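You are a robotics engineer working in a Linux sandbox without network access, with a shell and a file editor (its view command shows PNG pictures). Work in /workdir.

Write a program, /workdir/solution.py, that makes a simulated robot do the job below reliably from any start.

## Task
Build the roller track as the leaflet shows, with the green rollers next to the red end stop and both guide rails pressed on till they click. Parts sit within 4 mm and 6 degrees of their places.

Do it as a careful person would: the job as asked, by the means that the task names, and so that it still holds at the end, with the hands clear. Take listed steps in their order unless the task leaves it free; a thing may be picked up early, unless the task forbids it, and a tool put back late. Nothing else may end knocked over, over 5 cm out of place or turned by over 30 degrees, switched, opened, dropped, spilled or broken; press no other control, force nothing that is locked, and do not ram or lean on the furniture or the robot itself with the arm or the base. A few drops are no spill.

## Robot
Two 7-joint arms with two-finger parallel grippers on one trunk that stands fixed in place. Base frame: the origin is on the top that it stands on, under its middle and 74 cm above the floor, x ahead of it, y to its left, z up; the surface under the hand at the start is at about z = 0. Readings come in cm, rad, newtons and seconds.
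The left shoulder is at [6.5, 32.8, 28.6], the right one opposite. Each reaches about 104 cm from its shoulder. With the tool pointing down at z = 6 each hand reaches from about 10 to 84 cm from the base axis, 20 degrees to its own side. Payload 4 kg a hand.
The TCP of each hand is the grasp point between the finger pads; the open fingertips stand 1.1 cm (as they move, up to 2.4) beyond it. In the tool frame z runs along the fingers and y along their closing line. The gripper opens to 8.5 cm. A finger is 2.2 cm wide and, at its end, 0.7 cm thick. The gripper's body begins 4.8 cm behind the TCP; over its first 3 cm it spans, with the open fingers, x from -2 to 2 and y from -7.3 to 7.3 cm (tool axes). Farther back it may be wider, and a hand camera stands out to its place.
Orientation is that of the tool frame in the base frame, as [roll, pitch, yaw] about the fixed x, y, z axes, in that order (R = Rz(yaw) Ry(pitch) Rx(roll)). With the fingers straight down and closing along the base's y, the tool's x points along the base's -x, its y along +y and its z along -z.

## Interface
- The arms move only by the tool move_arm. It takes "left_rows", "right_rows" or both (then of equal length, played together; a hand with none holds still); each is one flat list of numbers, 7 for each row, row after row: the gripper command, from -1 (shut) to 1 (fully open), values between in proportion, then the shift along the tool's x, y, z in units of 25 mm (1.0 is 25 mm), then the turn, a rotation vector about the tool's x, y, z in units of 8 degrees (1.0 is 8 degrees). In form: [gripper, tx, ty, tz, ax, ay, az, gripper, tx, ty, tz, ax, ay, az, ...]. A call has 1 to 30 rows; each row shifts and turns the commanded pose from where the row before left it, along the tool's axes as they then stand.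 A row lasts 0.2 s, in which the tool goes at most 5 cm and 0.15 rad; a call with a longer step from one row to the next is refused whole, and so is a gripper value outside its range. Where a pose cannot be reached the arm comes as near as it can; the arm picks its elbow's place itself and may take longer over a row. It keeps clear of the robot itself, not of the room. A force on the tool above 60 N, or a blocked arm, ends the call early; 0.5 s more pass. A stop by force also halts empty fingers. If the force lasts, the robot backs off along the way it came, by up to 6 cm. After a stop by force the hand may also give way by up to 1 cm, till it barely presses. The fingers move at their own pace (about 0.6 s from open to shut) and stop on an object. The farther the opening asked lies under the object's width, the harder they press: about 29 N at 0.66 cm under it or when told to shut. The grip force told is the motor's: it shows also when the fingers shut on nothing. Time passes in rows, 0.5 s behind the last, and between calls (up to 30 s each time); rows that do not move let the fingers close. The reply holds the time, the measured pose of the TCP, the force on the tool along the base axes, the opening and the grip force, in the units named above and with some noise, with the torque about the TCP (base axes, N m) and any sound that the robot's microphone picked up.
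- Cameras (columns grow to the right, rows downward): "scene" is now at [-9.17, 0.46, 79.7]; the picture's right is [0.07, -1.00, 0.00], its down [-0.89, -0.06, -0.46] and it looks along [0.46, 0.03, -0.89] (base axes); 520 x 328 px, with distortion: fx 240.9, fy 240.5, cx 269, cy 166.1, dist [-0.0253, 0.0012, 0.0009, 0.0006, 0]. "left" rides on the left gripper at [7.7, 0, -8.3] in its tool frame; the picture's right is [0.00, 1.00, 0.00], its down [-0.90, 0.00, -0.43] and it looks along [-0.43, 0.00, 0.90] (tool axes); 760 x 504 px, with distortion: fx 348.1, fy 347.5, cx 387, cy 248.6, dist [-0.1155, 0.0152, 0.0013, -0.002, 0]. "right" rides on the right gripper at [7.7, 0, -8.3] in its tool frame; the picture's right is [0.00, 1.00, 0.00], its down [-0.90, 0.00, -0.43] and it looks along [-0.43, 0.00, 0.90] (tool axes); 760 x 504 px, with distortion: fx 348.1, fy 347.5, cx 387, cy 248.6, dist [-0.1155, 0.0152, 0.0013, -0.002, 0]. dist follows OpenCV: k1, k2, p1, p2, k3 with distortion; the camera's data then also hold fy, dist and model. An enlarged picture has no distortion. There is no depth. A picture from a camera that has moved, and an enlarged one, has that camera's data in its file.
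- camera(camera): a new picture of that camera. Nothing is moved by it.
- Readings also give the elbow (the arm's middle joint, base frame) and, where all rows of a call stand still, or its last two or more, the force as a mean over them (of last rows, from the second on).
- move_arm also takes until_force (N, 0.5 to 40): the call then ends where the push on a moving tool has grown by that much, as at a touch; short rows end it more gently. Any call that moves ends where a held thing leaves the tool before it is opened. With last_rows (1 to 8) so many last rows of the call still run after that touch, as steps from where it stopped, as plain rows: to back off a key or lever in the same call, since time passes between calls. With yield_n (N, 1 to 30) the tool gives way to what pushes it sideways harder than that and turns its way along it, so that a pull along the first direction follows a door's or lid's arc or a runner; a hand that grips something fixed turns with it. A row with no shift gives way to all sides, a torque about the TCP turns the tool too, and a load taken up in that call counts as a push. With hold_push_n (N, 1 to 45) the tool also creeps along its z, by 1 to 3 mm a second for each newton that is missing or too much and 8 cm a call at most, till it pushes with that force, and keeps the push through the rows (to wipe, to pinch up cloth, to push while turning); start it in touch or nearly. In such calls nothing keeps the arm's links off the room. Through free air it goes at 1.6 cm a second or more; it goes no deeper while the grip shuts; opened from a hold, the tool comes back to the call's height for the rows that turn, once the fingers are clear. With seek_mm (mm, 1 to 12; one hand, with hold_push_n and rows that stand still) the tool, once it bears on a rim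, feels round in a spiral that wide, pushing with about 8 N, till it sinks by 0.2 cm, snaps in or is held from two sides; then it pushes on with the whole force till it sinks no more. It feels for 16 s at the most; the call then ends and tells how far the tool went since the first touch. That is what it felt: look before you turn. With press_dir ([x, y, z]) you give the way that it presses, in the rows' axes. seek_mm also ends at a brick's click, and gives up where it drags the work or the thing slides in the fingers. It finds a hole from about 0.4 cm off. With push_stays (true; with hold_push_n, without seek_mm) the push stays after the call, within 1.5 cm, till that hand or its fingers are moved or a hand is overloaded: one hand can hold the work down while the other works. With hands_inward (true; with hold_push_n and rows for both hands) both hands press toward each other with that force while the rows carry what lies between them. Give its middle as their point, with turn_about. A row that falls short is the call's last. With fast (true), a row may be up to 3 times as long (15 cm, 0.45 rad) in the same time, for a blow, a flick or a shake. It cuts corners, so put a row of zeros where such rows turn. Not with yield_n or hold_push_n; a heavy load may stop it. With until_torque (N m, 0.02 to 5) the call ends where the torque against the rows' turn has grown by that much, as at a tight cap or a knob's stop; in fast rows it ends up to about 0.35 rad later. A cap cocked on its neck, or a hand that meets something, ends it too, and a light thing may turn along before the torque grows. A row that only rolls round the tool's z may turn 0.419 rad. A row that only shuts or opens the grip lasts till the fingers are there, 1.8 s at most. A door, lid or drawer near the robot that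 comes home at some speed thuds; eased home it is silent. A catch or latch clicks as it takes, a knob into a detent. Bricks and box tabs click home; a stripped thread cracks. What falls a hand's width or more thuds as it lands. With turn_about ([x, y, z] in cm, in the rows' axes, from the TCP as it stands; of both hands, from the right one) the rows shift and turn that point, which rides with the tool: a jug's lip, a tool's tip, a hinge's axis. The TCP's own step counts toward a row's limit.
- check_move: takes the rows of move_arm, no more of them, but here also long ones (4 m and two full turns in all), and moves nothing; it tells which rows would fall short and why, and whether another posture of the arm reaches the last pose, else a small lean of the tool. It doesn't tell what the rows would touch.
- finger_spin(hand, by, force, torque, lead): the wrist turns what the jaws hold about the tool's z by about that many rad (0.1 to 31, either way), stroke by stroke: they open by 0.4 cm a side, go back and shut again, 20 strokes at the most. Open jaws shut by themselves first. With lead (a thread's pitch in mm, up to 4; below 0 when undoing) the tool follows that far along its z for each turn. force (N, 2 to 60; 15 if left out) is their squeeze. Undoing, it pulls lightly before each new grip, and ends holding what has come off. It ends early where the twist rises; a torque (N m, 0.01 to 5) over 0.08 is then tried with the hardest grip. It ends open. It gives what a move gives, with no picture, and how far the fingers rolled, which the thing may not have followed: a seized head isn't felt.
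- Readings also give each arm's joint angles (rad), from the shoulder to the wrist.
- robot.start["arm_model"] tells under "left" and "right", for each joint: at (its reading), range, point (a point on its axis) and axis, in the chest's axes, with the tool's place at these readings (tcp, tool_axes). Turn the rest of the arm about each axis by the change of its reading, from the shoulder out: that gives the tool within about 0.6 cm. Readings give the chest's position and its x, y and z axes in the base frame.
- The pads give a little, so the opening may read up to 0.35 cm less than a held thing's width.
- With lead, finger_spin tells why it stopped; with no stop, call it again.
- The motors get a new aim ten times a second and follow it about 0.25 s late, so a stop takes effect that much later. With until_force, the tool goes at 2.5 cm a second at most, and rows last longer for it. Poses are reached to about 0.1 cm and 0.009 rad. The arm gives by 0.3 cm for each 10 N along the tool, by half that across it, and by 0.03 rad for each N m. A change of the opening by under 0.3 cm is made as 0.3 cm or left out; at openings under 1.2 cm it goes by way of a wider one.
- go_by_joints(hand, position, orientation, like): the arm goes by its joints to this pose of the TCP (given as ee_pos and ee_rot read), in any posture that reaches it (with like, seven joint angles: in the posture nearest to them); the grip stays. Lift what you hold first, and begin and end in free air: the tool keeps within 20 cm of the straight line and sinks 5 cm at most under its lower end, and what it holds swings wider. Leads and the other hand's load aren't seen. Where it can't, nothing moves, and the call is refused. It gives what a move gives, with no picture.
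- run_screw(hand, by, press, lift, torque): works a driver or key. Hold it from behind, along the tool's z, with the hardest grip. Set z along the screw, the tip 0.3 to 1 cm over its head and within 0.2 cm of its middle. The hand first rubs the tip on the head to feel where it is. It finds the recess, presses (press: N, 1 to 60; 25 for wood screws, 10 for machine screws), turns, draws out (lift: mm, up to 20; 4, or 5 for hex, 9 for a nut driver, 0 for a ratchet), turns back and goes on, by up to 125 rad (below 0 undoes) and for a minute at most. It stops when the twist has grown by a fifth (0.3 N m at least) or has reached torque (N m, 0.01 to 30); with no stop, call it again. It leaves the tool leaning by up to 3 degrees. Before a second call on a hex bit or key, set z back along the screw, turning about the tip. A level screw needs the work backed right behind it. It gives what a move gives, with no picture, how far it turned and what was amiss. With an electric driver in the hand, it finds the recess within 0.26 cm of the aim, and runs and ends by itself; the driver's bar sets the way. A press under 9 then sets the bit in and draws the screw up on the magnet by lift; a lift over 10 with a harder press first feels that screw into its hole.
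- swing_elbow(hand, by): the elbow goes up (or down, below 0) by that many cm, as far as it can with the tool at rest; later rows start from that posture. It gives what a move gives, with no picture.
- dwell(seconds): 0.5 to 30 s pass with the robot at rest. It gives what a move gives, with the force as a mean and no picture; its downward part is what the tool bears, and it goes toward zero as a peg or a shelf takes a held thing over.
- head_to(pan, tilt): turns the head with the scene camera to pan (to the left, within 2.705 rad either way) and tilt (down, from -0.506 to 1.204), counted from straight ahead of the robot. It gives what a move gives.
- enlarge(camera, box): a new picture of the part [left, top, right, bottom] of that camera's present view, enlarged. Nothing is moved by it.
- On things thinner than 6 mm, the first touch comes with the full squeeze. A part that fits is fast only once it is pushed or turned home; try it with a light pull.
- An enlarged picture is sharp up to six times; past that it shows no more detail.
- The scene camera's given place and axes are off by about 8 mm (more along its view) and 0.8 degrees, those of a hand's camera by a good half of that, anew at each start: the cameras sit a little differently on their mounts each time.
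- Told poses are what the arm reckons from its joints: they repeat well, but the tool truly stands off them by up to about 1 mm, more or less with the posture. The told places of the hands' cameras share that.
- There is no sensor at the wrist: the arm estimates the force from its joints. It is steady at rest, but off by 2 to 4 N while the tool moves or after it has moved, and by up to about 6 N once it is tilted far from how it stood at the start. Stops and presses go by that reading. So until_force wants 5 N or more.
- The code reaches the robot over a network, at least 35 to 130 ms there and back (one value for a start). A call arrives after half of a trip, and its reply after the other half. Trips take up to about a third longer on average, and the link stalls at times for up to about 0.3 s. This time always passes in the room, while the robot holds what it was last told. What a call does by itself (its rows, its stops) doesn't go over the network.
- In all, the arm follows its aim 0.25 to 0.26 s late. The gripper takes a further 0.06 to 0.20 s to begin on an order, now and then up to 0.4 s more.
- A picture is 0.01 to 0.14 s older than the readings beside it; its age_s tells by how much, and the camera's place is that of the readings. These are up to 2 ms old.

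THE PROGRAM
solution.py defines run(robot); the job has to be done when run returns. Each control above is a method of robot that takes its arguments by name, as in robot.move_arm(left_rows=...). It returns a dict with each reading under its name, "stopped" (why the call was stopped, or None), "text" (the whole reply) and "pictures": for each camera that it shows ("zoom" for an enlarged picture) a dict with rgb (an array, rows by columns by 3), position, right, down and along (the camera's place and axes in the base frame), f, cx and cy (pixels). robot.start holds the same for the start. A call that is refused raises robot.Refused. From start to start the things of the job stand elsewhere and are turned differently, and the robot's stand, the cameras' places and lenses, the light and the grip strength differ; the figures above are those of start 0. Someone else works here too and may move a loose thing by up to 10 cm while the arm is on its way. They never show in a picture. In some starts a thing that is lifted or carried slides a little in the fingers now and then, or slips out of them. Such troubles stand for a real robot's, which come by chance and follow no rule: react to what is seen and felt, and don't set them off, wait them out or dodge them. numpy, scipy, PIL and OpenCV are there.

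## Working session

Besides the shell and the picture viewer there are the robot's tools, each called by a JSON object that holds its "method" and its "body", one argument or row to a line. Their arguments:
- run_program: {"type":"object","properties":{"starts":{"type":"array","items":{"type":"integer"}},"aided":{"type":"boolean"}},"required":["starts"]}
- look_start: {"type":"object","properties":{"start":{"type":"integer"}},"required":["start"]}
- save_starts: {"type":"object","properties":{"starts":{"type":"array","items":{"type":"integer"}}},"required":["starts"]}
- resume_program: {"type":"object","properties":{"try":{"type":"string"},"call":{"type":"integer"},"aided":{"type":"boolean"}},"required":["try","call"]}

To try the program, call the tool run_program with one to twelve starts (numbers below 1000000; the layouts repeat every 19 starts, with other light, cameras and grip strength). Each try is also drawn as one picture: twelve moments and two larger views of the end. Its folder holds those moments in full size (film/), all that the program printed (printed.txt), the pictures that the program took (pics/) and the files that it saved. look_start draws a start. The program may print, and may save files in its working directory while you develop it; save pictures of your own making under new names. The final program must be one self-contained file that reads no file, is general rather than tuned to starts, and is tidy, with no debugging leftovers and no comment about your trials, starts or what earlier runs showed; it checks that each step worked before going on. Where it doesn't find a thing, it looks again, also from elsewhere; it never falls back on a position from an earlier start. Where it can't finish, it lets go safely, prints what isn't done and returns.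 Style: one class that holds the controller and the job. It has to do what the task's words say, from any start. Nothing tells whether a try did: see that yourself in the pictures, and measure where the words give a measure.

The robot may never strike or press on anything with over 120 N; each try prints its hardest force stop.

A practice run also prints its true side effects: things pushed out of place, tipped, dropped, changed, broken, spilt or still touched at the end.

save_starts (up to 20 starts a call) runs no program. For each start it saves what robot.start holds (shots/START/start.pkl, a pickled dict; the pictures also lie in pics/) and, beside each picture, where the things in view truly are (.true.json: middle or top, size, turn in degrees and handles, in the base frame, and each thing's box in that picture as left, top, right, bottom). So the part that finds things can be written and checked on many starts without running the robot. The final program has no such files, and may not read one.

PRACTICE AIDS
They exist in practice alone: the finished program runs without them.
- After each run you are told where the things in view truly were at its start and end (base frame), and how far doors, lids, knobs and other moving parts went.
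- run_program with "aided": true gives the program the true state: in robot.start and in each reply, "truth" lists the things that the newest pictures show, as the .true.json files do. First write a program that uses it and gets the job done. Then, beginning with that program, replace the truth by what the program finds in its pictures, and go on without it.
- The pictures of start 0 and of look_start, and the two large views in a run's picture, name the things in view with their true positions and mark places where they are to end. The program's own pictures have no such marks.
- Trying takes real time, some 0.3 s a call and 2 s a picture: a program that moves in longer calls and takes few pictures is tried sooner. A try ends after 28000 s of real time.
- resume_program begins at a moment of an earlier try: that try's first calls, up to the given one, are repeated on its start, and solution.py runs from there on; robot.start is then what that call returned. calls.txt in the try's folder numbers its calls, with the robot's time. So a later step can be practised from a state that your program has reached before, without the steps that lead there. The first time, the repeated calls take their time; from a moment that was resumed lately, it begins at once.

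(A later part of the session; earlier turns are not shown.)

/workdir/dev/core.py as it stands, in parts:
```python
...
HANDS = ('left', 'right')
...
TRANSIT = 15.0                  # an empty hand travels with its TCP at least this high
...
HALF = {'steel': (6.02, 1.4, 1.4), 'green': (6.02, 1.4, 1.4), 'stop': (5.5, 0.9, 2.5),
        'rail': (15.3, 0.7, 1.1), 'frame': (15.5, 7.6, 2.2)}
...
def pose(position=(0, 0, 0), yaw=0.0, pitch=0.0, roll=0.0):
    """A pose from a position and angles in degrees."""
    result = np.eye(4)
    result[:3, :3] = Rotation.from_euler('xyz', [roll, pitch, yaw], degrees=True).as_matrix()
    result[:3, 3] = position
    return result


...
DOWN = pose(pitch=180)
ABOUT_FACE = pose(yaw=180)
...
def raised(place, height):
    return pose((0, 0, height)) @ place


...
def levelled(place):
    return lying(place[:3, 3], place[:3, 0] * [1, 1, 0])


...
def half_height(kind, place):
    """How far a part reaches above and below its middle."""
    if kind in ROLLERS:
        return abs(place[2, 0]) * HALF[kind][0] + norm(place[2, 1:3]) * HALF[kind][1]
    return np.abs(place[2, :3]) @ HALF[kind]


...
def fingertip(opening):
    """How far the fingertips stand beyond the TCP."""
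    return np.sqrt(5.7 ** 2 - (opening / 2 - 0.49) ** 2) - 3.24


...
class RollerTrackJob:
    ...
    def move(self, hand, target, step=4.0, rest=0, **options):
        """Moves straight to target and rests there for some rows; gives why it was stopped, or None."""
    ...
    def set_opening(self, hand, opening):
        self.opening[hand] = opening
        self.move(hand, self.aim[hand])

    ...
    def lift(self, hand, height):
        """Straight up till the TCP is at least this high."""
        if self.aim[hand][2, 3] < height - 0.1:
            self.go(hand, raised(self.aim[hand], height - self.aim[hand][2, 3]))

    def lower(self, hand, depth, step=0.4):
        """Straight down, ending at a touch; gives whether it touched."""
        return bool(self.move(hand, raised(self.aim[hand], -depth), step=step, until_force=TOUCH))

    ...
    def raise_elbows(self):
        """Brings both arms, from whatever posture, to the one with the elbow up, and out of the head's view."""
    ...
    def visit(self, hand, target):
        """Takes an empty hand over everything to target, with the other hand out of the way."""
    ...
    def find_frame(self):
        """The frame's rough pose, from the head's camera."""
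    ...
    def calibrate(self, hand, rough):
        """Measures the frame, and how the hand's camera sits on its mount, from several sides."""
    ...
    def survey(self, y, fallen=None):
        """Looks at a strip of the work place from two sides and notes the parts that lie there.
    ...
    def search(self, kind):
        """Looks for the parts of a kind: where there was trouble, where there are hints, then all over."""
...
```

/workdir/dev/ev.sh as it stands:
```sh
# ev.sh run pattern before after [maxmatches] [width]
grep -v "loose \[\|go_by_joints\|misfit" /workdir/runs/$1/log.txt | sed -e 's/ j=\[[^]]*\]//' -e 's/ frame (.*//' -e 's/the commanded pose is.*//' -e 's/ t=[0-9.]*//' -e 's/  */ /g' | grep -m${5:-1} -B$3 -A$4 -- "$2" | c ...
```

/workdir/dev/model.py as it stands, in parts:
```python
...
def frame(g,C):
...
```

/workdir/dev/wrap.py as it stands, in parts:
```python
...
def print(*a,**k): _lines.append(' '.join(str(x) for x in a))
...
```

```bash
cd /workdir; for s in 107 101 103 108 109 104; do echo "=== $s"; awk '/^STEP 6/{p=1} p' runs/039_start$s/log.txt | grep -E "DROP|take|TRUTH end stop|Setback|no spot" | cut -c1-170 | awk '!(/TRUTH/ && $0 ~ /, (8|9|1[0-9]|20)\.[0-9]\) /)' | uniq | head -34; done
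```

```text
=== 107
  take right stop (26.56 34.94 3.74 | -0.1 0.1 -90.0) grip (0.00 0.00 2.70 | 0.0 22.0 0.0) open 3.2 cost -2.7  
  no spot the right hand was stopped: out of reach
  DROP stop share 0.00 (21.03 37.84 12.51 | 25.3 19.9 -70.0) foot [22.9 38.3  7.7]
Setback: forced stop
      TRUTH end stop (19.6, 37.5, 2.1) 99.0 90 (1.2, 3.0)
  take right stop (19.55 37.50 2.06 | -89.9 -0.1 100.4) grip (-3.70 -1.50 0.00 | 90.0 0.0 -0.0) open 6.4 cost 27.3 SIDE ASIDE
  take left stop (40.49 0.96 2.09 | -89.8 0.1 0.2) grip (-3.70 -1.50 0.00 | 90.0 0.0 -0.0) open 6.4 cost 27.3 SIDE 
      TRUTH end stop (40.4, 1.0, 2.1) 70.0 90 (1.2, 3.0)
  take right stop (32.48 1.00 3.66 | -0.0 -0.1 0.2) grip (0.00 0.00 2.70 | 0.0 22.0 0.0) open 3.2 cost -2.8  
      TRUTH end stop (32.4, 1.0, 3.7) 90.0 0 (1.2, 6.2)
  DROP stop share 0.95 (48.98 12.51 13.94 | -0.0 22.5 -93.1) foot [32.5  0.8  7.9]
Setback: forced stop
      TRUTH end stop (49.4, 13.0, 3.9) -180.0 163 (1.2, 6.5)
  take right stop (48.53 13.14 4.25 | 0.2 5.7 -87.8) grip (0.00 0.00 2.70 | 0.0 22.0 0.0) open 3.2 cost -47.7  
Setback: the end stop is not where it was
Setback: no loose end stop is clearly to be seen
  take right stop (48.48 13.04 4.18 | -1.2 2.0 -89.0) grip (0.00 0.00 2.70 | 0.0 22.0 0.0) open 3.2 cost -47.0  
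Setback: the end stop is not where it was
Setback: no loose end stop is clearly to be seen
=== 101
  take right stop (26.52 34.95 3.71 | 0.1 -0.0 -90.1) grip (0.00 0.00 2.70 | 0.0 22.0 0.0) open 3.2 cost -2.8  
  no spot the right hand was stopped: out of reach
  DROP stop share 0.00 (21.56 37.96 12.67 | 23.9 20.5 -74.6) foot [23.5 38.2  7.8]
Setback: forced stop
      TRUTH end stop (25.8, 38.5, 2.1) -86.0 90 (1.2, 3.0)
  take right stop (25.78 38.45 2.16 | 90.0 0.0 98.8) grip (-3.70 1.50 0.00 | -90.0 -0.0 15.0) open 6.4 cost 31.2 SIDE 
  take right stop (40.37 0.96 3.66 | 0.0 -0.1 -0.1) grip (0.00 0.00 2.70 | 0.0 22.0 0.0) open 3.2 cost -2.8  
      TRUTH end stop (40.4, 0.9, 3.7) 90.0 0 (1.2, 6.2)
Setback: row 1 steps farther than a row can; nothing moved
  take right stop (24.60 0.98 3.74 | 0.1 -0.1 0.1) grip (0.00 0.00 2.70 | 0.0 22.0 0.0) open 3.2 cost -2.8  
      TRUTH end stop (24.6, 1.0, 3.7) 90.0 0 (1.2, 6.2)
  DROP stop share 0.17 (34.25 4.04 13.50 | -0.3 22.0 -34.9) foot [24.5  1.   8. ]
Setback: forced stop
      TRUTH end stop (27.8, 2.8, 3.7) 77.0 0 (1.2, 6.2)
  take right stop (27.83 2.84 3.79 | -0.2 -0.0 -12.5) grip (0.00 0.00 2.70 | 0.0 22.0 0.0) open 3.2 cost -2.7  
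  DROP stop share 0.43 (38.42 6.62 13.47 | -0.3 22.5 -51.9) foot [27.7  2.8  8. ]
Setback: forced stop
      TRUTH end stop (32.7, 5.2, 6.2) 61.0 32 (1.2, 11.2)
  take right stop (32.67 5.23 6.29 | -0.0 32.0 -29.0) grip (0.00 0.00 2.70 | 0.0 22.0 0.0) open 3.2 cost -47.8  
      TRUTH end stop (46.8, 14.9, 6.7) 0 0 (4.2, 9.2)
  take right rail (33.40 -14.52 2.29 | 0.0 -0.0 0.1) grip (-6.60 0.00 2.00 | 0.0 12.0 0.0) open 2.8 cost 1.2  
  take right rail (33.44 -18.93 2.26 | -0.0 0.1 0.1) grip (-6.60 0.00 2.00 | 0.0 12.0 0.0) open 2.8 cost 1.2  
=== 103
  take right stop (26.55 29.91 3.66 | 0.0 0.0 -89.8) grip (0.00 0.00 2.70 | 0.0 22.0 0.0) open 3.2 cost -2.8  
  DROP stop share 0.00 (23.17 33.23 8.51 | 26.9 21.1 -83.3) foot [25.4 33.2  3.8]
Setback: forced stop
      TRUTH end stop (28.3, 33.2, 2.4) -2.0 83 (1.2, 3.6)
  take right stop (28.37 33.17 2.44 | 88.7 1.1 88.2) grip (-3.70 1.50 0.00 | -90.0 0.0 0.0) open 6.4 cost 28.1 SIDE 
  take right stop (32.56 -4.29 3.67 | -0.0 -0.0 0.2) grip (0.00 0.00 2.70 | 0.0 22.0 0.0) open 3.2 cost -2.8  
      TRUTH end stop (32.6, -4.2, 3.7) 90.0 0 (1.2, 6.2)
  DROP stop share 0.45 (41.81 0.44 13.50 | -0.1 22.0 -47.8) foot [32.5 -4.2  7.9]
Setback: forced stop
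      TRUTH end stop (36.7, -0.8, 3.7) 70.0 0 (1.2, 6.2)
  take right stop (36.57 -0.80 3.87 | 0.1 0.0 -20.0) grip (0.00 0.00 2.70 | 0.0 22.0 0.0) open 3.2 cost -2.7  
  DROP stop share 0.18 (45.48 3.66 13.78 | -0.1 22.3 -68.3) foot [36.6 -0.9  7.9]
Setback: forced stop
      TRUTH end stop (44.0, 0.2, 5.2) 90.0 84 (1.2, 9.2)
  take right stop (43.87 0.23 5.31 | 85.4 -33.0 103.8) grip (-3.70 1.50 0.00 | -90.0 0.0 0.0) open 6.4 cost -15.1 SIDE 
  take right stop (32.58 -4.29 3.67 | -0.2 -0.1 0.6) grip (0.00 0.00 2.70 | 0.0 22.0 0.0) open 3.2 cost -2.7  
      TRUTH end stop (32.6, -4.2, 3.7) 90.0 0 (1.2, 6.2)
  DROP stop share 0.40 (41.53 0.15 13.57 | -0.1 22.1 -45.2) foot [32.5 -4.3  8. ]
Setback: forced stop
      TRUTH end stop (35.9, -1.6, 3.7) 69.0 0 (1.2, 6.2)
  take right stop (35.74 -1.58 3.76 | 0.0 0.0 -20.3) grip (0.00 0.00 2.70 | 0.0 22.0 0.0) open 3.2 cost -2.8  
      TRUTH end stop (46.8, 9.9, 6.7) 0 0 (4.2, 9.2)
  take left rail (33.54 -24.01 2.37 | -0.1 -0.1 0.2) grip (-6.60 0.00 2.00 | 0.0 12.0 0.0) open 2.8 cost 1.2  
Setback: the guide rail does not go into its seat
  take right rail (32.58 -3.99 2.64 | -0.1 -1.1 0.5) grip (-6.60 0.00 2.00 | 0.0 -0.0 0.0) open 2.8 cost -2.8  
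  take left rail (33.24 -19.59 2.33 | 0.1 0.0 0.3) grip (-6.60 0.00 2.00 | 0.0 -0.0 0.0) open 2.8 cost -2.7  
=== 108
  take right stop (26.44 35.03 3.72 | -0.1 -0.0 -90.0) grip (0.00 0.00 2.70 | 0.0 22.0 0.0) open 3.2 cost -2.7  
  no spot the right hand was stopped: out of reach
  DROP stop share 0.00 (23.59 37.65 12.59 | 22.1 20.6 -89.2) foot [25.4 37.5  7.7]
Setback: forced stop
      TRUTH end stop (27.5, 37.4, 2.1) -59.0 90 (1.2, 3.0)
  take left stop (27.45 37.44 2.17 | -90.1 0.0 -95.2) grip (-3.70 -1.50 0.00 | 90.0 -0.0 -15.0) open 6.4 cost 31.2 SIDE 
  take right stop (32.55 0.85 3.66 | -0.1 -0.2 0.3) grip (0.00 0.00 2.70 | 0.0 22.0 0.0) open 3.2 cost -2.7  
      TRUTH end stop (32.5, 0.9, 3.7) -90.0 0 (1.2, 6.2)
  DROP stop share 0.39 (41.54 5.14 13.55 | -0.2 21.8 -45.8) foot [32.5  0.8  8. ]
Setback: forced stop
      TRUTH end stop (36.4, 3.7, 3.7) -112.0 0 (1.2, 6.2)
  take right stop (36.47 3.65 3.69 | 0.0 -0.0 -21.7) grip (0.00 0.00 2.70 | 0.0 22.0 0.0) open 3.2 cost -2.8  
  DROP stop share 0.52 (45.21 8.35 13.64 | -0.0 22.2 -66.8) foot [36.5  3.6  8. ]
Setback: forced stop
      TRUTH end stop (39.5, 3.8, 2.1) 87.0 90 (1.2, 3.0)
  take left stop (39.52 3.81 2.12 | -89.9 -0.1 -0.9) grip (-3.70 -1.50 0.00 | 90.0 0.0 -0.0) open 6.4 cost 60.3 SIDE 
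      TRUTH end stop (39.5, 3.8, 2.1) 59.0 90 (1.2, 3.0)
Setback: the fingers do not get round the end stop
      TRUTH end stop (39.5, 3.8, 2.1) 73.0 90 (1.2, 3.0)
  take right stop (39.51 3.73 2.10 | 89.7 0.1 179.1) grip (-3.70 1.50 0.00 | -90.0 0.0 0.0) open 5.6 cost 61.0 SIDE 
      TRUTH end stop (39.5, 3.8, 2.1) 52.0 90 (1.2, 3.0)
Setback: the fingers do not get round the end stop
      TRUTH end stop (39.5, 3.7, 2.1) 73.0 90 (1.2, 3.0)
  take right stop (39.51 3.70 2.09 | -89.8 0.1 -0.9) grip (0.00 -1.50 0.00 | 90.0 0.0 22.0) open 6.4 cost 66.9 SIDE ASIDE
      TRUTH end stop (39.5, 3.7, 2.1) 62.0 90 (1.2, 3.0)
Setback: the fingers do not get round the end stop
      TRUTH end stop (39.5, 3.7, 2.1) 73.0 90 (1.2, 3.0)
  take right stop (39.51 3.63 2.11 | -90.0 0.0 -1.0) grip (2.00 -1.50 0.00 | 90.0 0.0 22.0) open 5.6 cost 67.3 SIDE ASIDE
      TRUTH end stop (39.5, 3.7, 2.1) 63.0 90 (1.2, 3.0)
Setback: the fingers do not get round the end stop
      TRUTH end stop (39.5, 3.6, 2.1) 73.0 90 (1.2, 3.0)
  take left stop (39.52 3.58 2.01 | -90.0 -0.2 -0.9) grip (-3.70 -1.50 0.00 | 90.0 0.0 -0.0) open 5.6 cost 75.8 SIDE 
      TRUTH end stop (39.5, 3.6, 2.1) 60.0 90 (1.2, 3.0)
Setback: the fingers do not get round the end stop
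=== 109
  take right stop (26.49 34.96 3.82 | -0.2 -0.0 -90.2) grip (0.00 0.00 2.70 | 0.0 22.0 0.0) open 3.2 cost -2.6  
  no spot the right hand was stopped: out of reach
  DROP stop share 0.00 (21.81 35.89 12.69 | 20.0 20.4 -86.8) foot [23.5 35.8  7.7]
Setback: forced stop
      TRUTH end stop (19.5, 36.2, 2.1) 169.0 90 (1.2, 3.0)
  take left stop (19.44 36.27 2.02 | 89.9 0.6 -92.5) grip (-3.70 1.50 0.00 | -90.0 0.0 30.0) open 6.4 cost 34.8 SIDE ASIDE
  take right stop (24.50 0.96 2.11 | 90.0 -0.2 -0.1) grip (-3.70 1.50 0.00 | -90.0 0.0 0.0) open 6.4 cost 27.2 SIDE 
      TRUTH end stop (24.4, 1.0, 2.1) 98.0 90 (1.2, 3.0)
      TRUTH end stop (21.4, -3.4, 2.1) 125.0 90 (1.2, 3.0)
Setback: the end stop is not where it was
      TRUTH end stop (21.4, -3.4, 2.1) 103.0 90 (1.2, 3.0)
  take right stop (21.39 -3.49 2.05 | 90.0 -0.2 -3.2) grip (-3.70 1.50 0.00 | -90.0 0.0 0.0) open 6.4 cost 27.2 SIDE 
  take right stop (40.42 0.95 3.62 | 0.2 -0.3 0.0) grip (0.00 0.00 2.70 | 0.0 22.0 0.0) open 3.2 cost -2.6  
      TRUTH end stop (40.4, 1.0, 3.7) -90.0 0 (1.2, 6.2)
Setback: row 1 steps farther than a row can; nothing moved
  take right stop (24.58 0.76 3.71 | 0.0 0.0 0.6) grip (0.00 0.00 2.70 | 0.0 22.0 0.0) open 3.2 cost -2.8  
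      TRUTH end stop (24.5, 0.7, 3.7) -90.0 0 (1.2, 6.2)
  DROP stop share 0.10 (34.15 3.84 13.35 | 0.0 22.5 -34.5) foot [24.5  0.8  7.9]
Setback: forced stop
      TRUTH end stop (28.3, 2.7, 3.7) -103.0 0 (1.2, 6.2)
  take right stop (28.32 2.72 3.79 | -0.2 0.0 -12.8) grip (0.00 0.00 2.70 | 0.0 22.0 0.0) open 3.2 cost -2.7  
  DROP stop share 0.39 (37.94 6.00 13.46 | -0.4 22.3 -48.5) foot [28.3  2.7  7.9]
Setback: forced stop
      TRUTH end stop (29.9, 2.4, 2.1) 85.0 90 (1.2, 3.0)
  take right stop (29.87 2.38 2.14 | 90.0 -0.1 165.8) grip (-3.70 1.50 0.00 | -90.0 0.0 0.0) open 6.4 cost 27.2 SIDE 
  take right stop (40.44 0.90 3.63 | 0.2 -0.3 -0.3) grip (0.00 0.00 2.70 | 0.0 22.0 0.0) open 3.2 cost -2.6  
      TRUTH end stop (40.4, 0.9, 3.7) 90.0 180 (1.2, 6.2)
      TRUTH end stop (46.7, 14.9, 6.7) 0 179 (4.2, 9.3)
  take right rail (33.41 -14.50 2.30 | 0.1 0.0 0.3) grip (-6.60 0.00 2.00 | 0.0 12.0 0.0) open 2.8 cost 1.3  
  take right rail (33.41 -18.87 2.38 | 0.3 -0.0 0.3) grip (-6.60 0.00 2.00 | 0.0 12.0 0.0) open 2.8 cost 1.4  
=== 104
  take right stop (26.51 34.94 3.69 | -0.0 0.0 -89.9) grip (0.00 0.00 2.70 | 0.0 22.0 0.0) open 3.2 cost -2.8  
  no spot the right hand was stopped: out of reach
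  DROP stop share 0.00 (21.74 34.67 12.69 | 22.7 21.3 -69.0) foot [23.6 35.1  7.8]
Setback: forced stop
Setback: the right hand was stopped: out of reach
```

```bash
cd /workdir && echo ---104; grep -n -A12 "take right stop" runs/039_start104/log.txt | head -0; awk '/no spot/{p=1} p' runs/039_start104/log.txt | head -8 | cut -c1-420; grep -B6 "no spot" runs/039_start104/log.txt | cut -c1-420; echo ---108; sh dev/ev.sh 039_start108 "fingers do not get" 16 0 1 200; echo ---103;  sh dev/ev.sh 039_start103 "does not go into" 62 0 1 190 | grep -v PIC | head -50
```

```text
---104
  no spot the right hand was stopped: out of reach
  DROP stop share 0.00 (21.74 34.67 12.69 | 22.7 21.3 -69.0) foot [23.6 35.1  7.8]
Setback: forced stop
  [213] t=322.9 move_arm right (21.73 34.66 13.20 | 22.7 21.3 -69.0) F[-0.9, -0.5, 1.2] o=4.51 g=0.0 j=[87, 44, 11, 83, 4, 23, 21] right hand out of reach, approached as far as the arm can: row 1 (row 1: the arm would meet the other arm; short by 1.7 cm and 0.0 rad)
Setback: the right hand was stopped: out of reach
  [214] t=323.7 move_arm right (21.73 34.65 13.18 | 22.7 21.3 -69.0) F[-0.9, -0.6, 1.0] o=4.51 g=0.0 j=[87, 44, 11, 83, 4, 23, 21] right hand out of reach, approached as far as the arm can: row 1 (row 1: the arm would meet the other arm; short by 1.8 cm and 0.0 rad)
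Setback: the right hand was stopped: out of reach
  [215] t=324.4 move_arm right (21.72 34.66 13.18 | 22.7 21.3 -69.0) F[-0.9, -0.6, 1.0] o=4.51 g=0.1 j=[87, 44, 11, 83, 4, 23, 21] right hand out of reach, approached as far as the arm can: row 1 (row 1: the arm would meet the other arm; short by 1.8 cm and 0.0 rad)
  [206] t=317.1 move_arm right (26.59 34.81 6.40 | 0.0 22.1 -89.9) F[0.1, 0.1, 0.9] o=3.25 g=0.1 j=[68, 54, -3, 70, -8, 34, 26]
  [207] PIC 60 right (26.59 34.81 6.40 | 0.0 22.1 -89.9)
      TRUTH end stop (26.6, 34.9, 10.3) 0 0 (7.8, 12.8)
  [210] PIC 61 right (26.61 34.79 13.11 | 0.0 22.0 -89.9)
      inhand (0.05 -0.05 2.73 | 0.0 22.7 0.0) at (26.66 34.81 10.38 | 0.0 -0.7 -89.9) sh [0.99, 1.0, 1.0] frame (32.50 14.90 1.27 | -0.1 0.2 0.0)
  [211] t=321.0 move_arm right (21.73 34.66 12.68 | 22.7 21.3 -69.0) F[-0.5, -1.2, 0.8] o=1.78 g=34.8 j=[87, 44, 11, 83, 4, 23, 21] right hand out of reach, approached as far as the arm can: row 4 (row 4: the arm would meet the other arm; short by 0.9 cm and 0.087 rad)
  no spot the right hand was stopped: out of reach
---108
 DROP stop share 0.52 (45.21 8.35 13.64 | -0.0 22.2 -66.8) foot [36.5 3.6 8. ]
Setback: forced stop
STEP 6 stop t 477.5
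 SURVEY (np.float64(8.35),) {'fallen': 'stop'}
 TRUTH end stop (39.5, 3.8, 2.1) 87.0 90 (1.2, 3.0)
 [302] PIC 77 right (26.95 5.38 21.03 | 0.1 0.0 -89.9)
 [304] PIC 78 right (38.97 11.32 21.03 | -0.0 -0.0 -89.9)
 stop (39.52 3.81 2.12 | 90.1 -0.1 -0.9) share 0.88 col 1.00 ok
 take left stop (39.52 3.81 2.12 | -89.9 -0.1 -0.9) grip (-3.70 -1.50 0.00 | 90.0 0.0 -0.0) open 6.4 cost 60.3 SIDE 
 [312] move_arm left (35.82 3.87 11.12 | -0.0 -0.3 -0.7) F[-1.4, 1.3, 0.5] o=6.49 g=0.0
 [314] PIC 79 left (35.82 3.88 11.12 | -0.0 -0.3 -0.7)
 [316] move_arm left (35.77 3.83 7.37 | 0.1 -0.0 -1.1) F[-1.7, 1.7, 2.7] o=6.49 g=0.4 TOUCH
 TRUTH end stop (39.5, 3.8, 2.1) 59.0 90 (1.2, 3.0)
 [317] PIC 80 left (35.77 3.83 7.37 | 0.1 -0.0 -1.1)
 [322] move_arm left (39.44 4.14 7.51 | -0.0 -0.0 -1.1) F[-1.4, 0.6, 2.0] o=0.0 g=21.8
 [323] move_arm left (39.44 4.12 5.40 | -0.0 0.1 -1.1) F[-2.4, 1.2, 2.2] o=0.0 g=19.8 TOUCH
Setback: the fingers do not get round the end stop
---103
 SURVEY (-6,) {'fallen': 'rail'}
 rail (33.54 -24.01 2.37 | -0.1 -0.1 0.2) share 0.96 col 0.97 ok
 take left rail (33.54 -24.01 2.37 | -0.1 -0.1 0.2) grip (-6.60 0.00 2.00 | 0.0 12.0 0.0) open 2.8 cost 1.2 
 [460] move_arm left (26.93 -24.00 11.82 | 0.2 11.7 0.2) F[2.4, 2.2, 0.0] o=8.52 g=0.0
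 [464] move_arm left (26.78 -23.95 4.34 | 0.1 11.7 0.2) F[0.8, 3.8, 0.3] o=2.79 g=0.1
 TRUTH guide rail (33.5, -23.9, 12.1) 0 1 (10.9, 13.4)
 inhand (-6.65 0.02 1.99 | -0.0 12.8 -0.2) at (33.43 -23.95 12.27 | -0.1 -0.6 0.4) sh [0.77, 1.0, 1.0]
 TRUTH guide rail (32.4, 16.7, 12.0) 0 1 (10.6, 13.4)
 inhand (-6.63 0.01 1.93 | -0.0 13.5 -0.2) at (32.42 16.69 12.40 | 0.1 -0.8 0.4) sh [1.0, 0.98, 0.98]
 TRUTH guide rail (32.4, 16.9, 8.3) 0 2 (6.8, 9.9)
 inhand (-6.64 0.01 1.91 | -0.1 13.3 -0.3) at (32.51 16.85 8.78 | 0.1 -0.0 0.4) sh [0.83, 1.0, 1.0]
 inhand (-6.64 0.01 1.93 | -0.1 13.3 -0.3) at (32.52 16.80 8.64 | 0.1 0.1 0.3) sh [0.8, 1.0, 1.0]
 inhand (-6.63 0.01 1.89 | -0.1 13.6 -0.3) at (32.47 16.85 8.77 | 0.2 -0.3 0.4) sh [0.9, 1.0, 1.0]
 [479] move_arm left (25.85 16.79 8.92 | 0.0 12.3 0.1) F[2.8, 2.8, 0.4] o=1.41 g=37.9 TOUCH
 TRUTH guide rail (32.5, 16.9, 6.8) 0 0 (5.7, 8.0)
 inhand (-6.63 0.01 1.85 | -0.1 14.1 -0.4) at (32.53 16.83 7.27 | 0.1 -1.8 0.4) sh [0.81, 0.98, 0.98]
 inhand (-6.62 0.01 1.90 | -0.1 14.2 -0.4) at (32.45 16.84 8.63 | 0.1 -0.3 0.4) sh [0.86, 0.98, 0.98]
 [484] move_arm left (25.80 16.81 8.90 | -0.0 13.1 -0.1) F[0.8, 1.2, -1.2] o=1.41 g=38.2 TOUCH
 inhand (-6.60 0.01 1.84 | -0.1 14.9 -0.4) at (32.46 16.83 7.28 | 0.0 -1.9 0.3) sh [0.86, 1.0, 1.0]
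 inhand (-6.58 0.01 1.87 | -0.1 15.2 -0.4) at (32.59 16.86 8.66 | 0.1 -0.4 0.3) sh [0.84, 1.0, 1.0]
 [489] move_arm left (25.91 16.79 8.88 | -0.1 14.3 -0.1) F[-2.1, 0.9, 2.0] o=1.41 g=37.9 TOUCH
 inhand (-6.56 0.01 1.81 | -0.1 16.2 -0.4) at (32.53 16.81 7.29 | -0.0 -1.9 0.3) sh [0.89, 1.0, 1.0]
 inhand (-6.53 0.01 1.86 | -0.1 16.5 -0.3) at (32.33 16.86 8.71 | -0.0 -1.0 0.6) sh [0.86, 1.0, 1.0]
 [496] move_arm left (25.86 16.83 9.86 | -0.2 15.6 -0.0) F[4.4, 0.4, -2.7] o=1.41 g=37.4 TOUCH
 TRUTH guide rail (32.4, 16.9, 7.8) 0 0 (6.6, 9.0)
 inhand (-6.54 0.01 1.80 | -0.1 17.1 -0.3) at (32.44 16.85 8.23 | -0.1 -1.5 0.3) sh [0.9, 1.0, 1.0]
 inhand (-6.54 0.02 1.79 | -0.0 17.0 -0.1) at (32.48 16.95 8.73 | -0.0 -0.3 0.0) sh [0.87, 1.0, 0.98]
 inhand (-6.55 0.02 1.89 | 0.0 16.3 0.3) at (32.46 16.96 8.54 | -0.1 0.4 0.0) sh [0.89, 0.98, 0.98]
 inhand (-6.55 0.02 1.82 | 0.1 16.5 0.7) at (32.44 17.00 8.80 | -0.0 0.1 0.2) sh [0.87, 0.98, 0.98]
 inhand (-6.56 0.02 1.84 | 0.2 16.3 1.1) at (32.44 17.05 8.74 | -0.0 0.2 -0.1) sh [0.78, 0.98, 0.98]
 [515] move_arm left (25.80 17.03 9.91 | -0.0 15.3 0.8) F[3.3, 1.0, -1.6] o=1.44 g=37.9 TOUCH
 inhand (-6.56 0.03 1.78 | 0.1 16.6 0.8) at (32.40 17.00 8.28 | -0.1 -1.3 0.1) sh [0.8, 0.98, 0.98]
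 inhand (-6.60 0.02 1.87 | 0.1 15.5 0.5) at (32.45 16.90 8.66 | 0.1 0.7 0.5) sh [0.86, 0.96, 0.96]
 inhand (-6.60 0.01 1.89 | -0.0 15.3 0.0) at (32.48 16.87 8.77 | 0.1 0.1 0.9) sh [0.83, 1.0, 1.0]
 inhand (-6.60 0.01 1.91 | -0.0 15.2 0.0) at (32.41 16.88 8.72 | 0.1 0.2 0.9) sh [0.86, 1.0, 1.0]
 [531] move_arm left (25.85 16.80 8.86 | -0.1 14.6 0.7) F[0.7, 2.3, 2.4] o=1.41 g=38.1 TOUCH
 inhand (-6.58 0.02 1.81 | -0.0 16.5 -0.1) at (32.48 16.87 7.27 | -0.1 -1.9 0.7) sh [0.81, 1.0, 1.0]
Setback: the guide rail does not go into its seat
```

View /workdir/runs/039_start107/film.png

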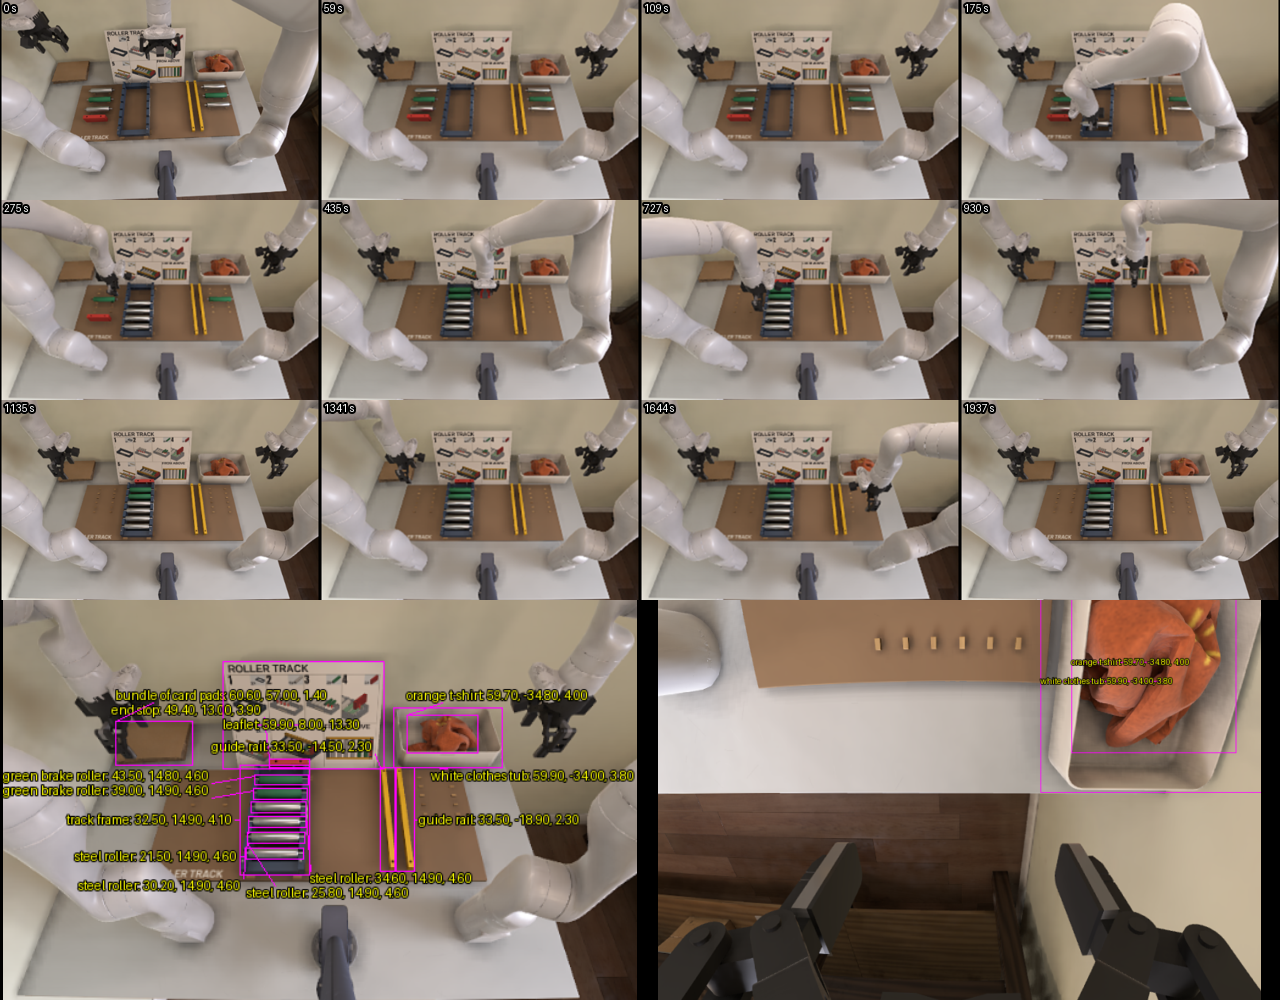

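```bash
cd /workdir && echo "natural slips:"; for f in runs/*/log.txt; do grep -n -B1 -E "^Setback.*(left the tool)" $f | grep -v "^--" | grep -v Setback | sed "s|^|$(basename $(dirname $f)) |" | cut -c1-150; done | tail -30
echo "nudges:"; for f in runs/02[5-9]*/log.txt runs/03*/log.txt; do c=$(grep -c "do not get round" $f); [ $c -gt 0 ] && echo $f $(grep "do not get round" $f | sort | uniq -c | tr '\n' ' '); done
python3 - <<'E'
import glob,re
import numpy as np
out=[]
for f in sorted(glob.glob('/workdir/runs/03[4-9]*/log.txt')):
    L=open(f).read().split('\n'); kind=None
    for i,l in enumerate(L):
        if l.startswith('  take'): kind=l.split()[2]; hand=l.split()[1]; lean=re.search(r'grip \(.*?\| \S+ (\S+)',l).group(1)
        if 'TOUCH' in l and kind=='rail':
            m=[x for x in L[i+1:i+6] if 'misfit' in x]
            if m and 'o=0.0' not in l: out.append((f.split('/')[3][4:],hand[0],lean,*m[0].split()[1:]))
print(' | '.join(' '.join(o) for o in out))
E
```

```text
natural slips:
014_start11 230-  [173] t=293.3 go_by_joints right (41.81 0.18 10.79 | -0.0 -0.2 -90.6) F[-0.2, 0.0, -0.1] o=0.0 g=25.1 j=[42, 36, 0, 94, 0, 49, 46] s
014_start11 310-  [235] t=379.8 move_arm right (27.75 -14.49 13.18 | 0.1 -0.2 -0.4) F[0.0, 1.3, -0.8] o=0.0 g=23.6 j=[37, 13, -3, 130, 1, 36, 137] sto
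014_start8 101-  [65] t=144.1 move_arm right (44.57 -34.47 10.61 | -0.0 -0.0 -90.1) F[-0.1, -1.4, -0.5] o=0.0 g=22.8 j=[-4, 26, -2, 114, 1, 38, 90] st
014_start8 330-  [240] t=397.6 move_arm left (27.78 -23.79 13.11 | 0.1 0.0 0.1) F[0.0, 0.9, -0.1] o=0.0 g=22.8 j=[68, 49, 0, 63, 0, 67, 110] stopped i
014_start9 87-  [56] t=138.9 move_arm right (44.51 -29.56 10.66 | 0.1 0.1 -89.8) F[2.4, 1.3, -0.6] o=0.0 g=29.6 j=[4, 26, 0, 114, 0, 38, 85] stopped i
014_start9 103-  [71] t=168.3 go_by_joints left (44.53 34.98 10.72 | 0.2 14.8 -90.2) F[1.0, -0.5, -0.2] o=0.0 g=29.3 j=[10, 28, 2, 114, 20, 41, -113] 
014_start9 246-  [179] t=334.4 move_arm left (44.66 35.59 10.60 | -0.0 -0.2 89.7) F[0.5, -0.7, -2.8] o=0.0 g=28.2 j=[-5, 27, -2, 114, 2, 38, 92] stopp
016_start5 155-  [133] t=244.5 move_arm left (38.88 16.33 17.12 | -0.4 0.1 90.6) F[0.7, 0.9, 0.2] o=3.4 g=0.0 j=[24, 17, -2, 112, 0, 48, 61] stopped i
023_start8 107-  [82] t=184.5 move_arm right (28.61 -6.24 12.01 | -0.3 -0.1 -4.2) F[-0.4, -0.8, -0.9] o=0.0 g=20.9 j=[48, 21, -1, 119, 1, 38, 124] sto
033_start20 202-  [134] t=243.7 move_arm left (32.48 35.01 10.82 | -0.1 0.0 90.1) F[-0.1, -0.3, 0.6] o=0.0 g=31.3 j=[-5, 15, 0, 135, 0, 29, 94] stoppe
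033_start22 226-  [150] t=273.5 move_arm left (38.75 32.21 10.91 | -0.1 0.0 81.1) F[0.9, 0.3, -2.2] o=0.0 g=23.7 j=[0, 21, -1, 124, 0, 33, 97] stopped
033_start23 366-  [271] t=431.7 move_arm right (26.84 -18.96 14.28 | -0.0 11.8 -0.0) F[-2.1, -1.2, 0.1] o=0.0 g=25.5 j=[20, 15, -8, 126, -4, 48, 154] 
033_start28 277-  [199] t=324.5 move_arm right (26.47 34.99 13.25 | 0.0 21.9 -90.1) F[0.7, 0.1, 0.1] o=0.0 g=26.3 j=[68, 49, -2, 67, -7, 42, 24] stopp
037_start21 141-  [68] t=161.1 go_by_joints right (34.72 -14.75 10.89 | 0.1 -0.2 -89.5) F[-0.1, -1.0, -0.2] o=0.0 g=30.9 j=[30, 22, -2, 122, 1, 35, 56
037_start21 262-  [161] t=308.4 move_arm left (32.50 30.01 10.86 | -0.1 0.0 89.7) F[0.6, 0.5, 1.4] o=0.0 g=30.9 j=[4, 15, -1, 135, 0, 29, 83] stopped 
037_start21 353-  [221] t=413.5 move_arm right (38.42 -34.48 10.85 | 0.0 -0.1 -89.6) F[-1.0, -1.5, 0.8] o=0.0 g=29.1 j=[-3, 20, -1, 125, 1, 33, 91] st
037_start21 403-  [259] t=466.7 move_arm right (26.49 29.87 13.06 | 0.1 22.1 -89.6) F[0.6, 0.2, -1.1] o=0.0 g=29.9 j=[66, 43, -3, 79, -9, 36, 28] stop
037_start55 284-  [181] t=300.4 move_arm right (38.48 -29.54 10.85 | 0.1 0.1 -90.1) F[-1.3, 1.4, -1.3] o=0.0 g=33.8 j=[4, 21, -1, 125, 0, 33, 83] stop
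037_start62 135-  [62] t=150.5 move_arm right (44.48 -29.56 10.85 | 0.1 -0.0 -90.4) F[-1.6, 0.5, 0.2] o=0.0 g=23.8 j=[3, 26, -1, 114, 1, 39, 83] stopp
037_start62 438-  [282] t=466.1 move_arm right (26.85 -18.97 14.29 | 0.0 11.7 -0.1) F[0.6, -0.7, -3.1] o=0.0 g=24.5 j=[20, 15, -8, 126, -4, 48, 154] s
039_start107 135-  [61] t=135.8 move_arm right (44.47 -29.52 10.75 | 0.1 0.1 -89.9) F[0.5, -0.4, 1.3] o=0.0 g=28.9 j=[3, 26, -1, 114, 0, 38, 84] stopp
nudges:
runs/039_start108/log.txt 9 Setback: the fingers do not get round the end stop
start21 r 12.0 0.09 0.62 | start21 l -0.0 0.06 0.28 | start26 r 12.0 0.06 0.61 | start26 r 12.0 0.05 0.60 | start41 r 12.0 0.07 0.45 | start41 r 12.0 0.10 0.72 | start45 r 12.0 0.07 0.55 | start45 r 12.0 0.09 0.44 | start55 r 12.0 0.15 0.47 | start55 r 12.0 0.11 0.51 | start62 r 12.0 0.09 0.42 | start62 l 0.0 20.94 -4.50 | start62 r -0.0 0.04 0.17 | start62 r -0.0 20.91 -4.33 | start62 r -0.0 0.02 0.32 | start64 r 12.0 0.08 0.38 | start64 r 12.0 0.04 0.52 | start77 r 12.0 0.09 0.41 | start77 r 12.0 0.05 0.44 | start101 r 12.0 0.05 0.50 | start101 r 12.0 0.04 0.54 | start103 l 12.0 0.06 0.98 | start103 l 12.0 0.07 1.00 | start103 l 12.0 0.13 1.00 | start103 l 12.0 0.04 1.86 | start103 l 12.0 0.15 1.74 | start103 l 12.0 0.13 0.93 | start103 l 12.0 21.00 -3.89 | start103 r -0.0 0.05 0.39 | start103 l -0.0 0.08 0.51 | start109 r 12.0 0.06 0.27 | start109 r 12.0 0.07 0.30
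```

```bash
cd /workdir && cat > dev/exp_nudge.py <<'E'

class _Exp(_Dev):
    def tell(self,hand,word,name):
        r=self.robot.camera(camera=hand); self.n+=1
        print('T',word,[(t['centre'],t.get('yaw'),t.get('tilt')) for t in r.get('truth') or [] if name in t['name']])
    def drag(self,hand,kind,place,side,depth,lean=0):
        level=levelled(place)
        top=np.abs(place[2,1:3])@HALF[kind][1:]
        self.lift(hand,TRANSIT-2); self.set_opening(hand,0.0)
        if level[0,0]<0: level=level@ABOUT_FACE
        self.visit(hand,level@pose((0,0,top+2))@pose(pitch=lean)@pose((0,0,fingertip(0)))@DOWN)
        self.tell(hand,'before',kind)
        if self.lower(hand,3):
            self.move(hand,raised(self.aim[hand],-depth),rest=3); F=self.state[hand+'_contact_force']
            self.move(hand,pose((0,3*side,0))@self.aim[hand],step=0.5); F2=self.state[hand+'_contact_force']
            self.lift(hand,TRANSIT); self.tell(hand,f'after d{depth} l{lean} {F} {F2}',kind)
    def build(self):
        self.raise_elbows(); rough=self.find_frame()
        for hand in HANDS: self.calibrate(hand,rough)
        for depth,lean in ((0.15,0),(0.6,0),(0.4,20)):
            self.loose=[]; self.survey(self.frame['left'][1,3]-26)
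            place=max([p for k,p in self.loose if k=='rail'],key=lambda p:p[1,3])
            self.drag('right','rail',place,1,depth,lean)
_CLS=_Exp
E
cat dev/core.py dev/wrap.py dev/exp_nudge.py > solution.py; grep -l "do not get round" runs/*/log.txt
```

```text
runs/014_start1/log.txt
runs/016_start3/log.txt
runs/018_start4/log.txt
runs/019_start1/log.txt
runs/019_start3/log.txt
runs/019_start5/log.txt
runs/019_start6/log.txt
runs/021_start4/log.txt
runs/039_start108/log.txt
```

{"method": "run_program", "body": {
  "starts": [108],
  "aided": true
}}

```text
start 108: the program ran to its end; ended at 179 s after 69 calls; force stops 0; side effects: none; picture: runs/040_start108/film.png
truly, at the start (base frame, cm): steel roller middle [32.5, 35.0, 2.6], turned 0.0 degrees; steel roller middle [44.5, 35.0, 2.6], turned 0.0 degrees; steel roller middle [32.5, -29.5, 2.6], turned 0.0 degrees; steel roller middle [44.5, -29.5, 2.6], turned 0.0 degrees; green brake roller middle [38.5, 35.0, 2.6], turned 0.0 degrees; green brake roller middle [38.5, -29.5, 2.6], turned 0.0 degrees; end stop middle [26.5, 35.0, 3.7], turned 0.0 degrees; guide rail middle [33.5, -14.5, 2.3], turned 0.0 degrees; guide rail middle [33.5, -18.9, 2.3], turned 0.0 degrees; brown work board middle [32.5, 5.0, 0.9], turned -90.0 degrees; track frame middle [32.5, 15.0, 4.1], turned 0.0 degrees; leaflet middle [59.9, 8.0, 13.3], turned -90.0 degrees; bundle of card pads middle [60.6, 57.0, 1.4], turned -87.0 degrees
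truly, at the end (base frame, cm): steel roller middle [32.5, 35.0, 2.6], turned 0.0 degrees; steel roller middle [44.5, 35.0, 2.6], turned 0.0 degrees; steel roller middle [32.5, -29.5, 2.6], turned 0.0 degrees; steel roller middle [44.5, -29.5, 2.6], turned 0.0 degrees; green brake roller middle [38.5, 35.0, 2.6], turned 0.0 degrees; green brake roller middle [38.5, -29.5, 2.6], turned 0.0 degrees; end stop middle [26.5, 35.0, 3.7], turned 0.0 degrees; guide rail middle [33.5, -12.7, 1.9], turned 0.0 degrees; guide rail middle [33.5, -17.5, 1.9], turned 0.0 degrees; brown work board middle [32.5, 5.0, 0.9], turned -90.0 degrees; leaflet middle [59.9, 8.0, 13.3], turned -90.0 degrees; track frame middle [32.5, 15.0, 4.1], turned 0.0 degrees; bundle of card pads middle [60.6, 57.0, 1.4], turned -87.0 degrees; orange t-shirt middle [59.7, -34.7, 4.0], its own corners (two of the hem, then the upper outer ends) [[55.3, -35.4, 0.6], [59.8, -35.5, 0.5], [65.2, -42.5, 0.5], [58.4, -23.7, 0.5]], the middle of its top edge [64.4, -33.2, 0.6], 19% lying open; white clothes tub middle [59.9, -34.0, 3.8], turned -90.0 degrees
T before [([33.5, -14.5, 2.3], 0.0, 0), ([33.5, -18.9, 2.3], 0.0, 0)]
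T after d0.15 l0 [-1.7, -0.1, 5.3] [-0.4, 0.2, 1.5] [([33.5, -12.7, 1.9], 0.0, 90), ([33.5, -18.9, 2.3], 0.0, 
T before [([33.5, -12.7, 1.9], 0.0, 90), ([33.5, -18.9, 2.3], 0.0, 0)]
T after d0.6 l0 [-3.2, -0.6, 17.3] [-1.2, 1.6, 1.4] [([33.5, -12.7, 1.9], 0.0, 90), ([33.5, -17.5, 1.9], 0.0, 
CRASH Traceback (most recent call last):
  File "solution.py", line 1398, in run
    try: j.run()
         ~~~~~^^
  File "solution.py", line 1330, in run
    action()
    ~~~~~~^^
  File "solution.py", line 1425, in build
    place=max([p for k,p in self.loose if k=='rail'],key=lambda p:p[1,3])
ValueError: max() iterable argument is empty

calls 69 pics 17 t 178.7 cpu 58 maxelb 35.81
```

```bash
cd /workdir && python3 - <<'E'
s=open('dev/exp_nudge.py').read()
s=s[:s.index('    def build')]+'''    def push(self,hand,kind,place,side):
        level=levelled(place)
        if level[0,0]<0: level=level@ABOUT_FACE
        self.lift(hand,TRANSIT-2); self.set_opening(hand,0.0)
        low=0.4-half_height(kind,place)+fingertip(0)
        self.visit(hand,level@pose((-HALF[kind][0]-1.8,0,low))@DOWN)
        self.tell(hand,'before',kind)
        self.move(hand,level@pose((0.6,0,0))@inv(level)@self.aim[hand],step=0.5)
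        self.move(hand,level@pose((3,2.5*side,0))@inv(level)@self.aim[hand],step=0.5)
        self.lift(hand,TRANSIT); self.tell(hand,f'after push',kind)
    def build(self):
        self.raise_elbows(); rough=self.find_frame()
        for hand in HANDS: self.calibrate(hand,rough)
        for depth,lean in ((0.15,0),(0.6,0),(0.4,20),(None,0)):
            self.loose=[]; self.survey(self.frame['left'][1,3]-26,fallen='rail')
            place=max([p for k,p in self.loose if k=='rail'],key=lambda p:p[1,3])
            if depth: self.drag('right','rail',place,1,depth,lean)
            else: self.push('right','rail',place,1)
_CLS=_Exp
'''
s=s.replace("print('T',word","print(' T',word")
open('dev/exp_nudge.py','w').write(s)
E
cat dev/core.py dev/wrap.py dev/exp_nudge.py > solution.py
```

```text
(no output)
```

{"method": "run_program", "body": {
  "starts": [108],
  "aided": true
}}

```text
start 108: the program ran to its end; ended at 307 s after 96 calls; force stops 0; side effects: none; picture: runs/041_start108/film.png
truly, at the start (base frame, cm): steel roller middle [32.5, 35.0, 2.6], turned 0.0 degrees; steel roller middle [44.5, 35.0, 2.6], turned 0.0 degrees; steel roller middle [32.5, -29.5, 2.6], turned 0.0 degrees; steel roller middle [44.5, -29.5, 2.6], turned 0.0 degrees; green brake roller middle [38.5, 35.0, 2.6], turned 0.0 degrees; green brake roller middle [38.5, -29.5, 2.6], turned 0.0 degrees; end stop middle [26.5, 35.0, 3.7], turned 0.0 degrees; guide rail middle [33.5, -14.5, 2.3], turned 0.0 degrees; guide rail middle [33.5, -18.9, 2.3], turned 0.0 degrees; brown work board middle [32.5, 5.0, 0.9], turned -90.0 degrees; track frame middle [32.5, 15.0, 4.1], turned 0.0 degrees; leaflet middle [59.9, 8.0, 13.3], turned -90.0 degrees; bundle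 of card pads middle [60.6, 57.0, 1.4], turned -87.0 degrees
truly, at the end (base frame, cm): steel roller middle [32.5, 35.0, 2.6], turned 0.0 degrees; steel roller middle [44.5, 35.0, 2.6], turned 0.0 degrees; steel roller middle [32.5, -29.5, 2.6], turned 0.0 degrees; steel roller middle [44.5, -29.5, 2.6], turned 0.0 degrees; green brake roller middle [38.5, 35.0, 2.6], turned 0.0 degrees; green brake roller middle [38.5, -29.5, 2.6], turned 0.0 degrees; end stop middle [26.5, 35.0, 3.7], turned 0.0 degrees; guide rail middle [35.8, -12.0, 1.9], turned -4.0 degrees; guide rail middle [33.5, -18.9, 2.3], turned 0.0 degrees; orange t-shirt middle [59.7, -34.7, 4.0], its own corners (two of the hem, then the upper outer ends) [[55.3, -35.4, 0.6], [59.8, -35.5, 0.5], [65.2, -42.5, 0.5], [58.4, -23.7, 0.5]], the middle of its top edge [64.4, -33.2, 0.6], 19% lying open; white clothes tub middle [59.9, -34.0, 3.8], turned -90.0 degrees; bundle of card pads middle [60.6, 57.0, 1.4], turned -87.0 degrees; track frame middle [32.5, 15.0, 4.1], turned 0.0 degrees; leaflet middle [60.1, 8.0, 13.3], turned -89.0 degrees
Not done: steel roller of step 1, steel roller of step 2, steel roller of step 3, steel roller of step 4, gree
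calls 96 pics 19 t 307.1 cpu 721 maxelb 35.91
```

```bash
cd /workdir && grep "^ T " runs/041_start108/log.txt
```

```text
 T before [([33.5, -14.5, 2.3], 0.0, 0), ([33.5, -18.9, 2.3], 0.0, 0)]
 T after d0.15 l0 [-1.5, 0.2, 4.7] [0.1, -0.7, 1.9] [([33.5, -12.7, 1.9], 0.0, 90), ([33.5, -18.9, 2.3], 0.0, 0)]
 T before [([33.5, -12.7, 1.9], 0.0, 90), ([33.5, -18.9, 2.3], 0.0, 0)]
 T after d0.6 l0 [-2.5, -2.2, 17.0] [-0.9, -0.1, 2.0] [([33.5, -12.7, 1.9], 0.0, 90), ([33.5, -18.9, 2.3], 0.0, 0)]
 T before [([33.5, -12.7, 1.9], 0.0, 90), ([33.5, -18.9, 2.3], 0.0, 0)]
 T after d0.4 l20 [-3.0, 0.1, 10.4] [-1.0, 0.5, -0.1] [([33.5, -12.7, 1.9], 0.0, 90), ([33.5, -18.9, 2.3], 0.0, 0)]
 T before [([33.5, -12.7, 1.9], 0.0, 90), ([33.5, -18.9, 2.3], 0.0, 0)]
 T after push [([35.8, -12.0, 1.9], -4.0, 90), ([33.5, -18.9, 2.3], 0.0, 0)]
```

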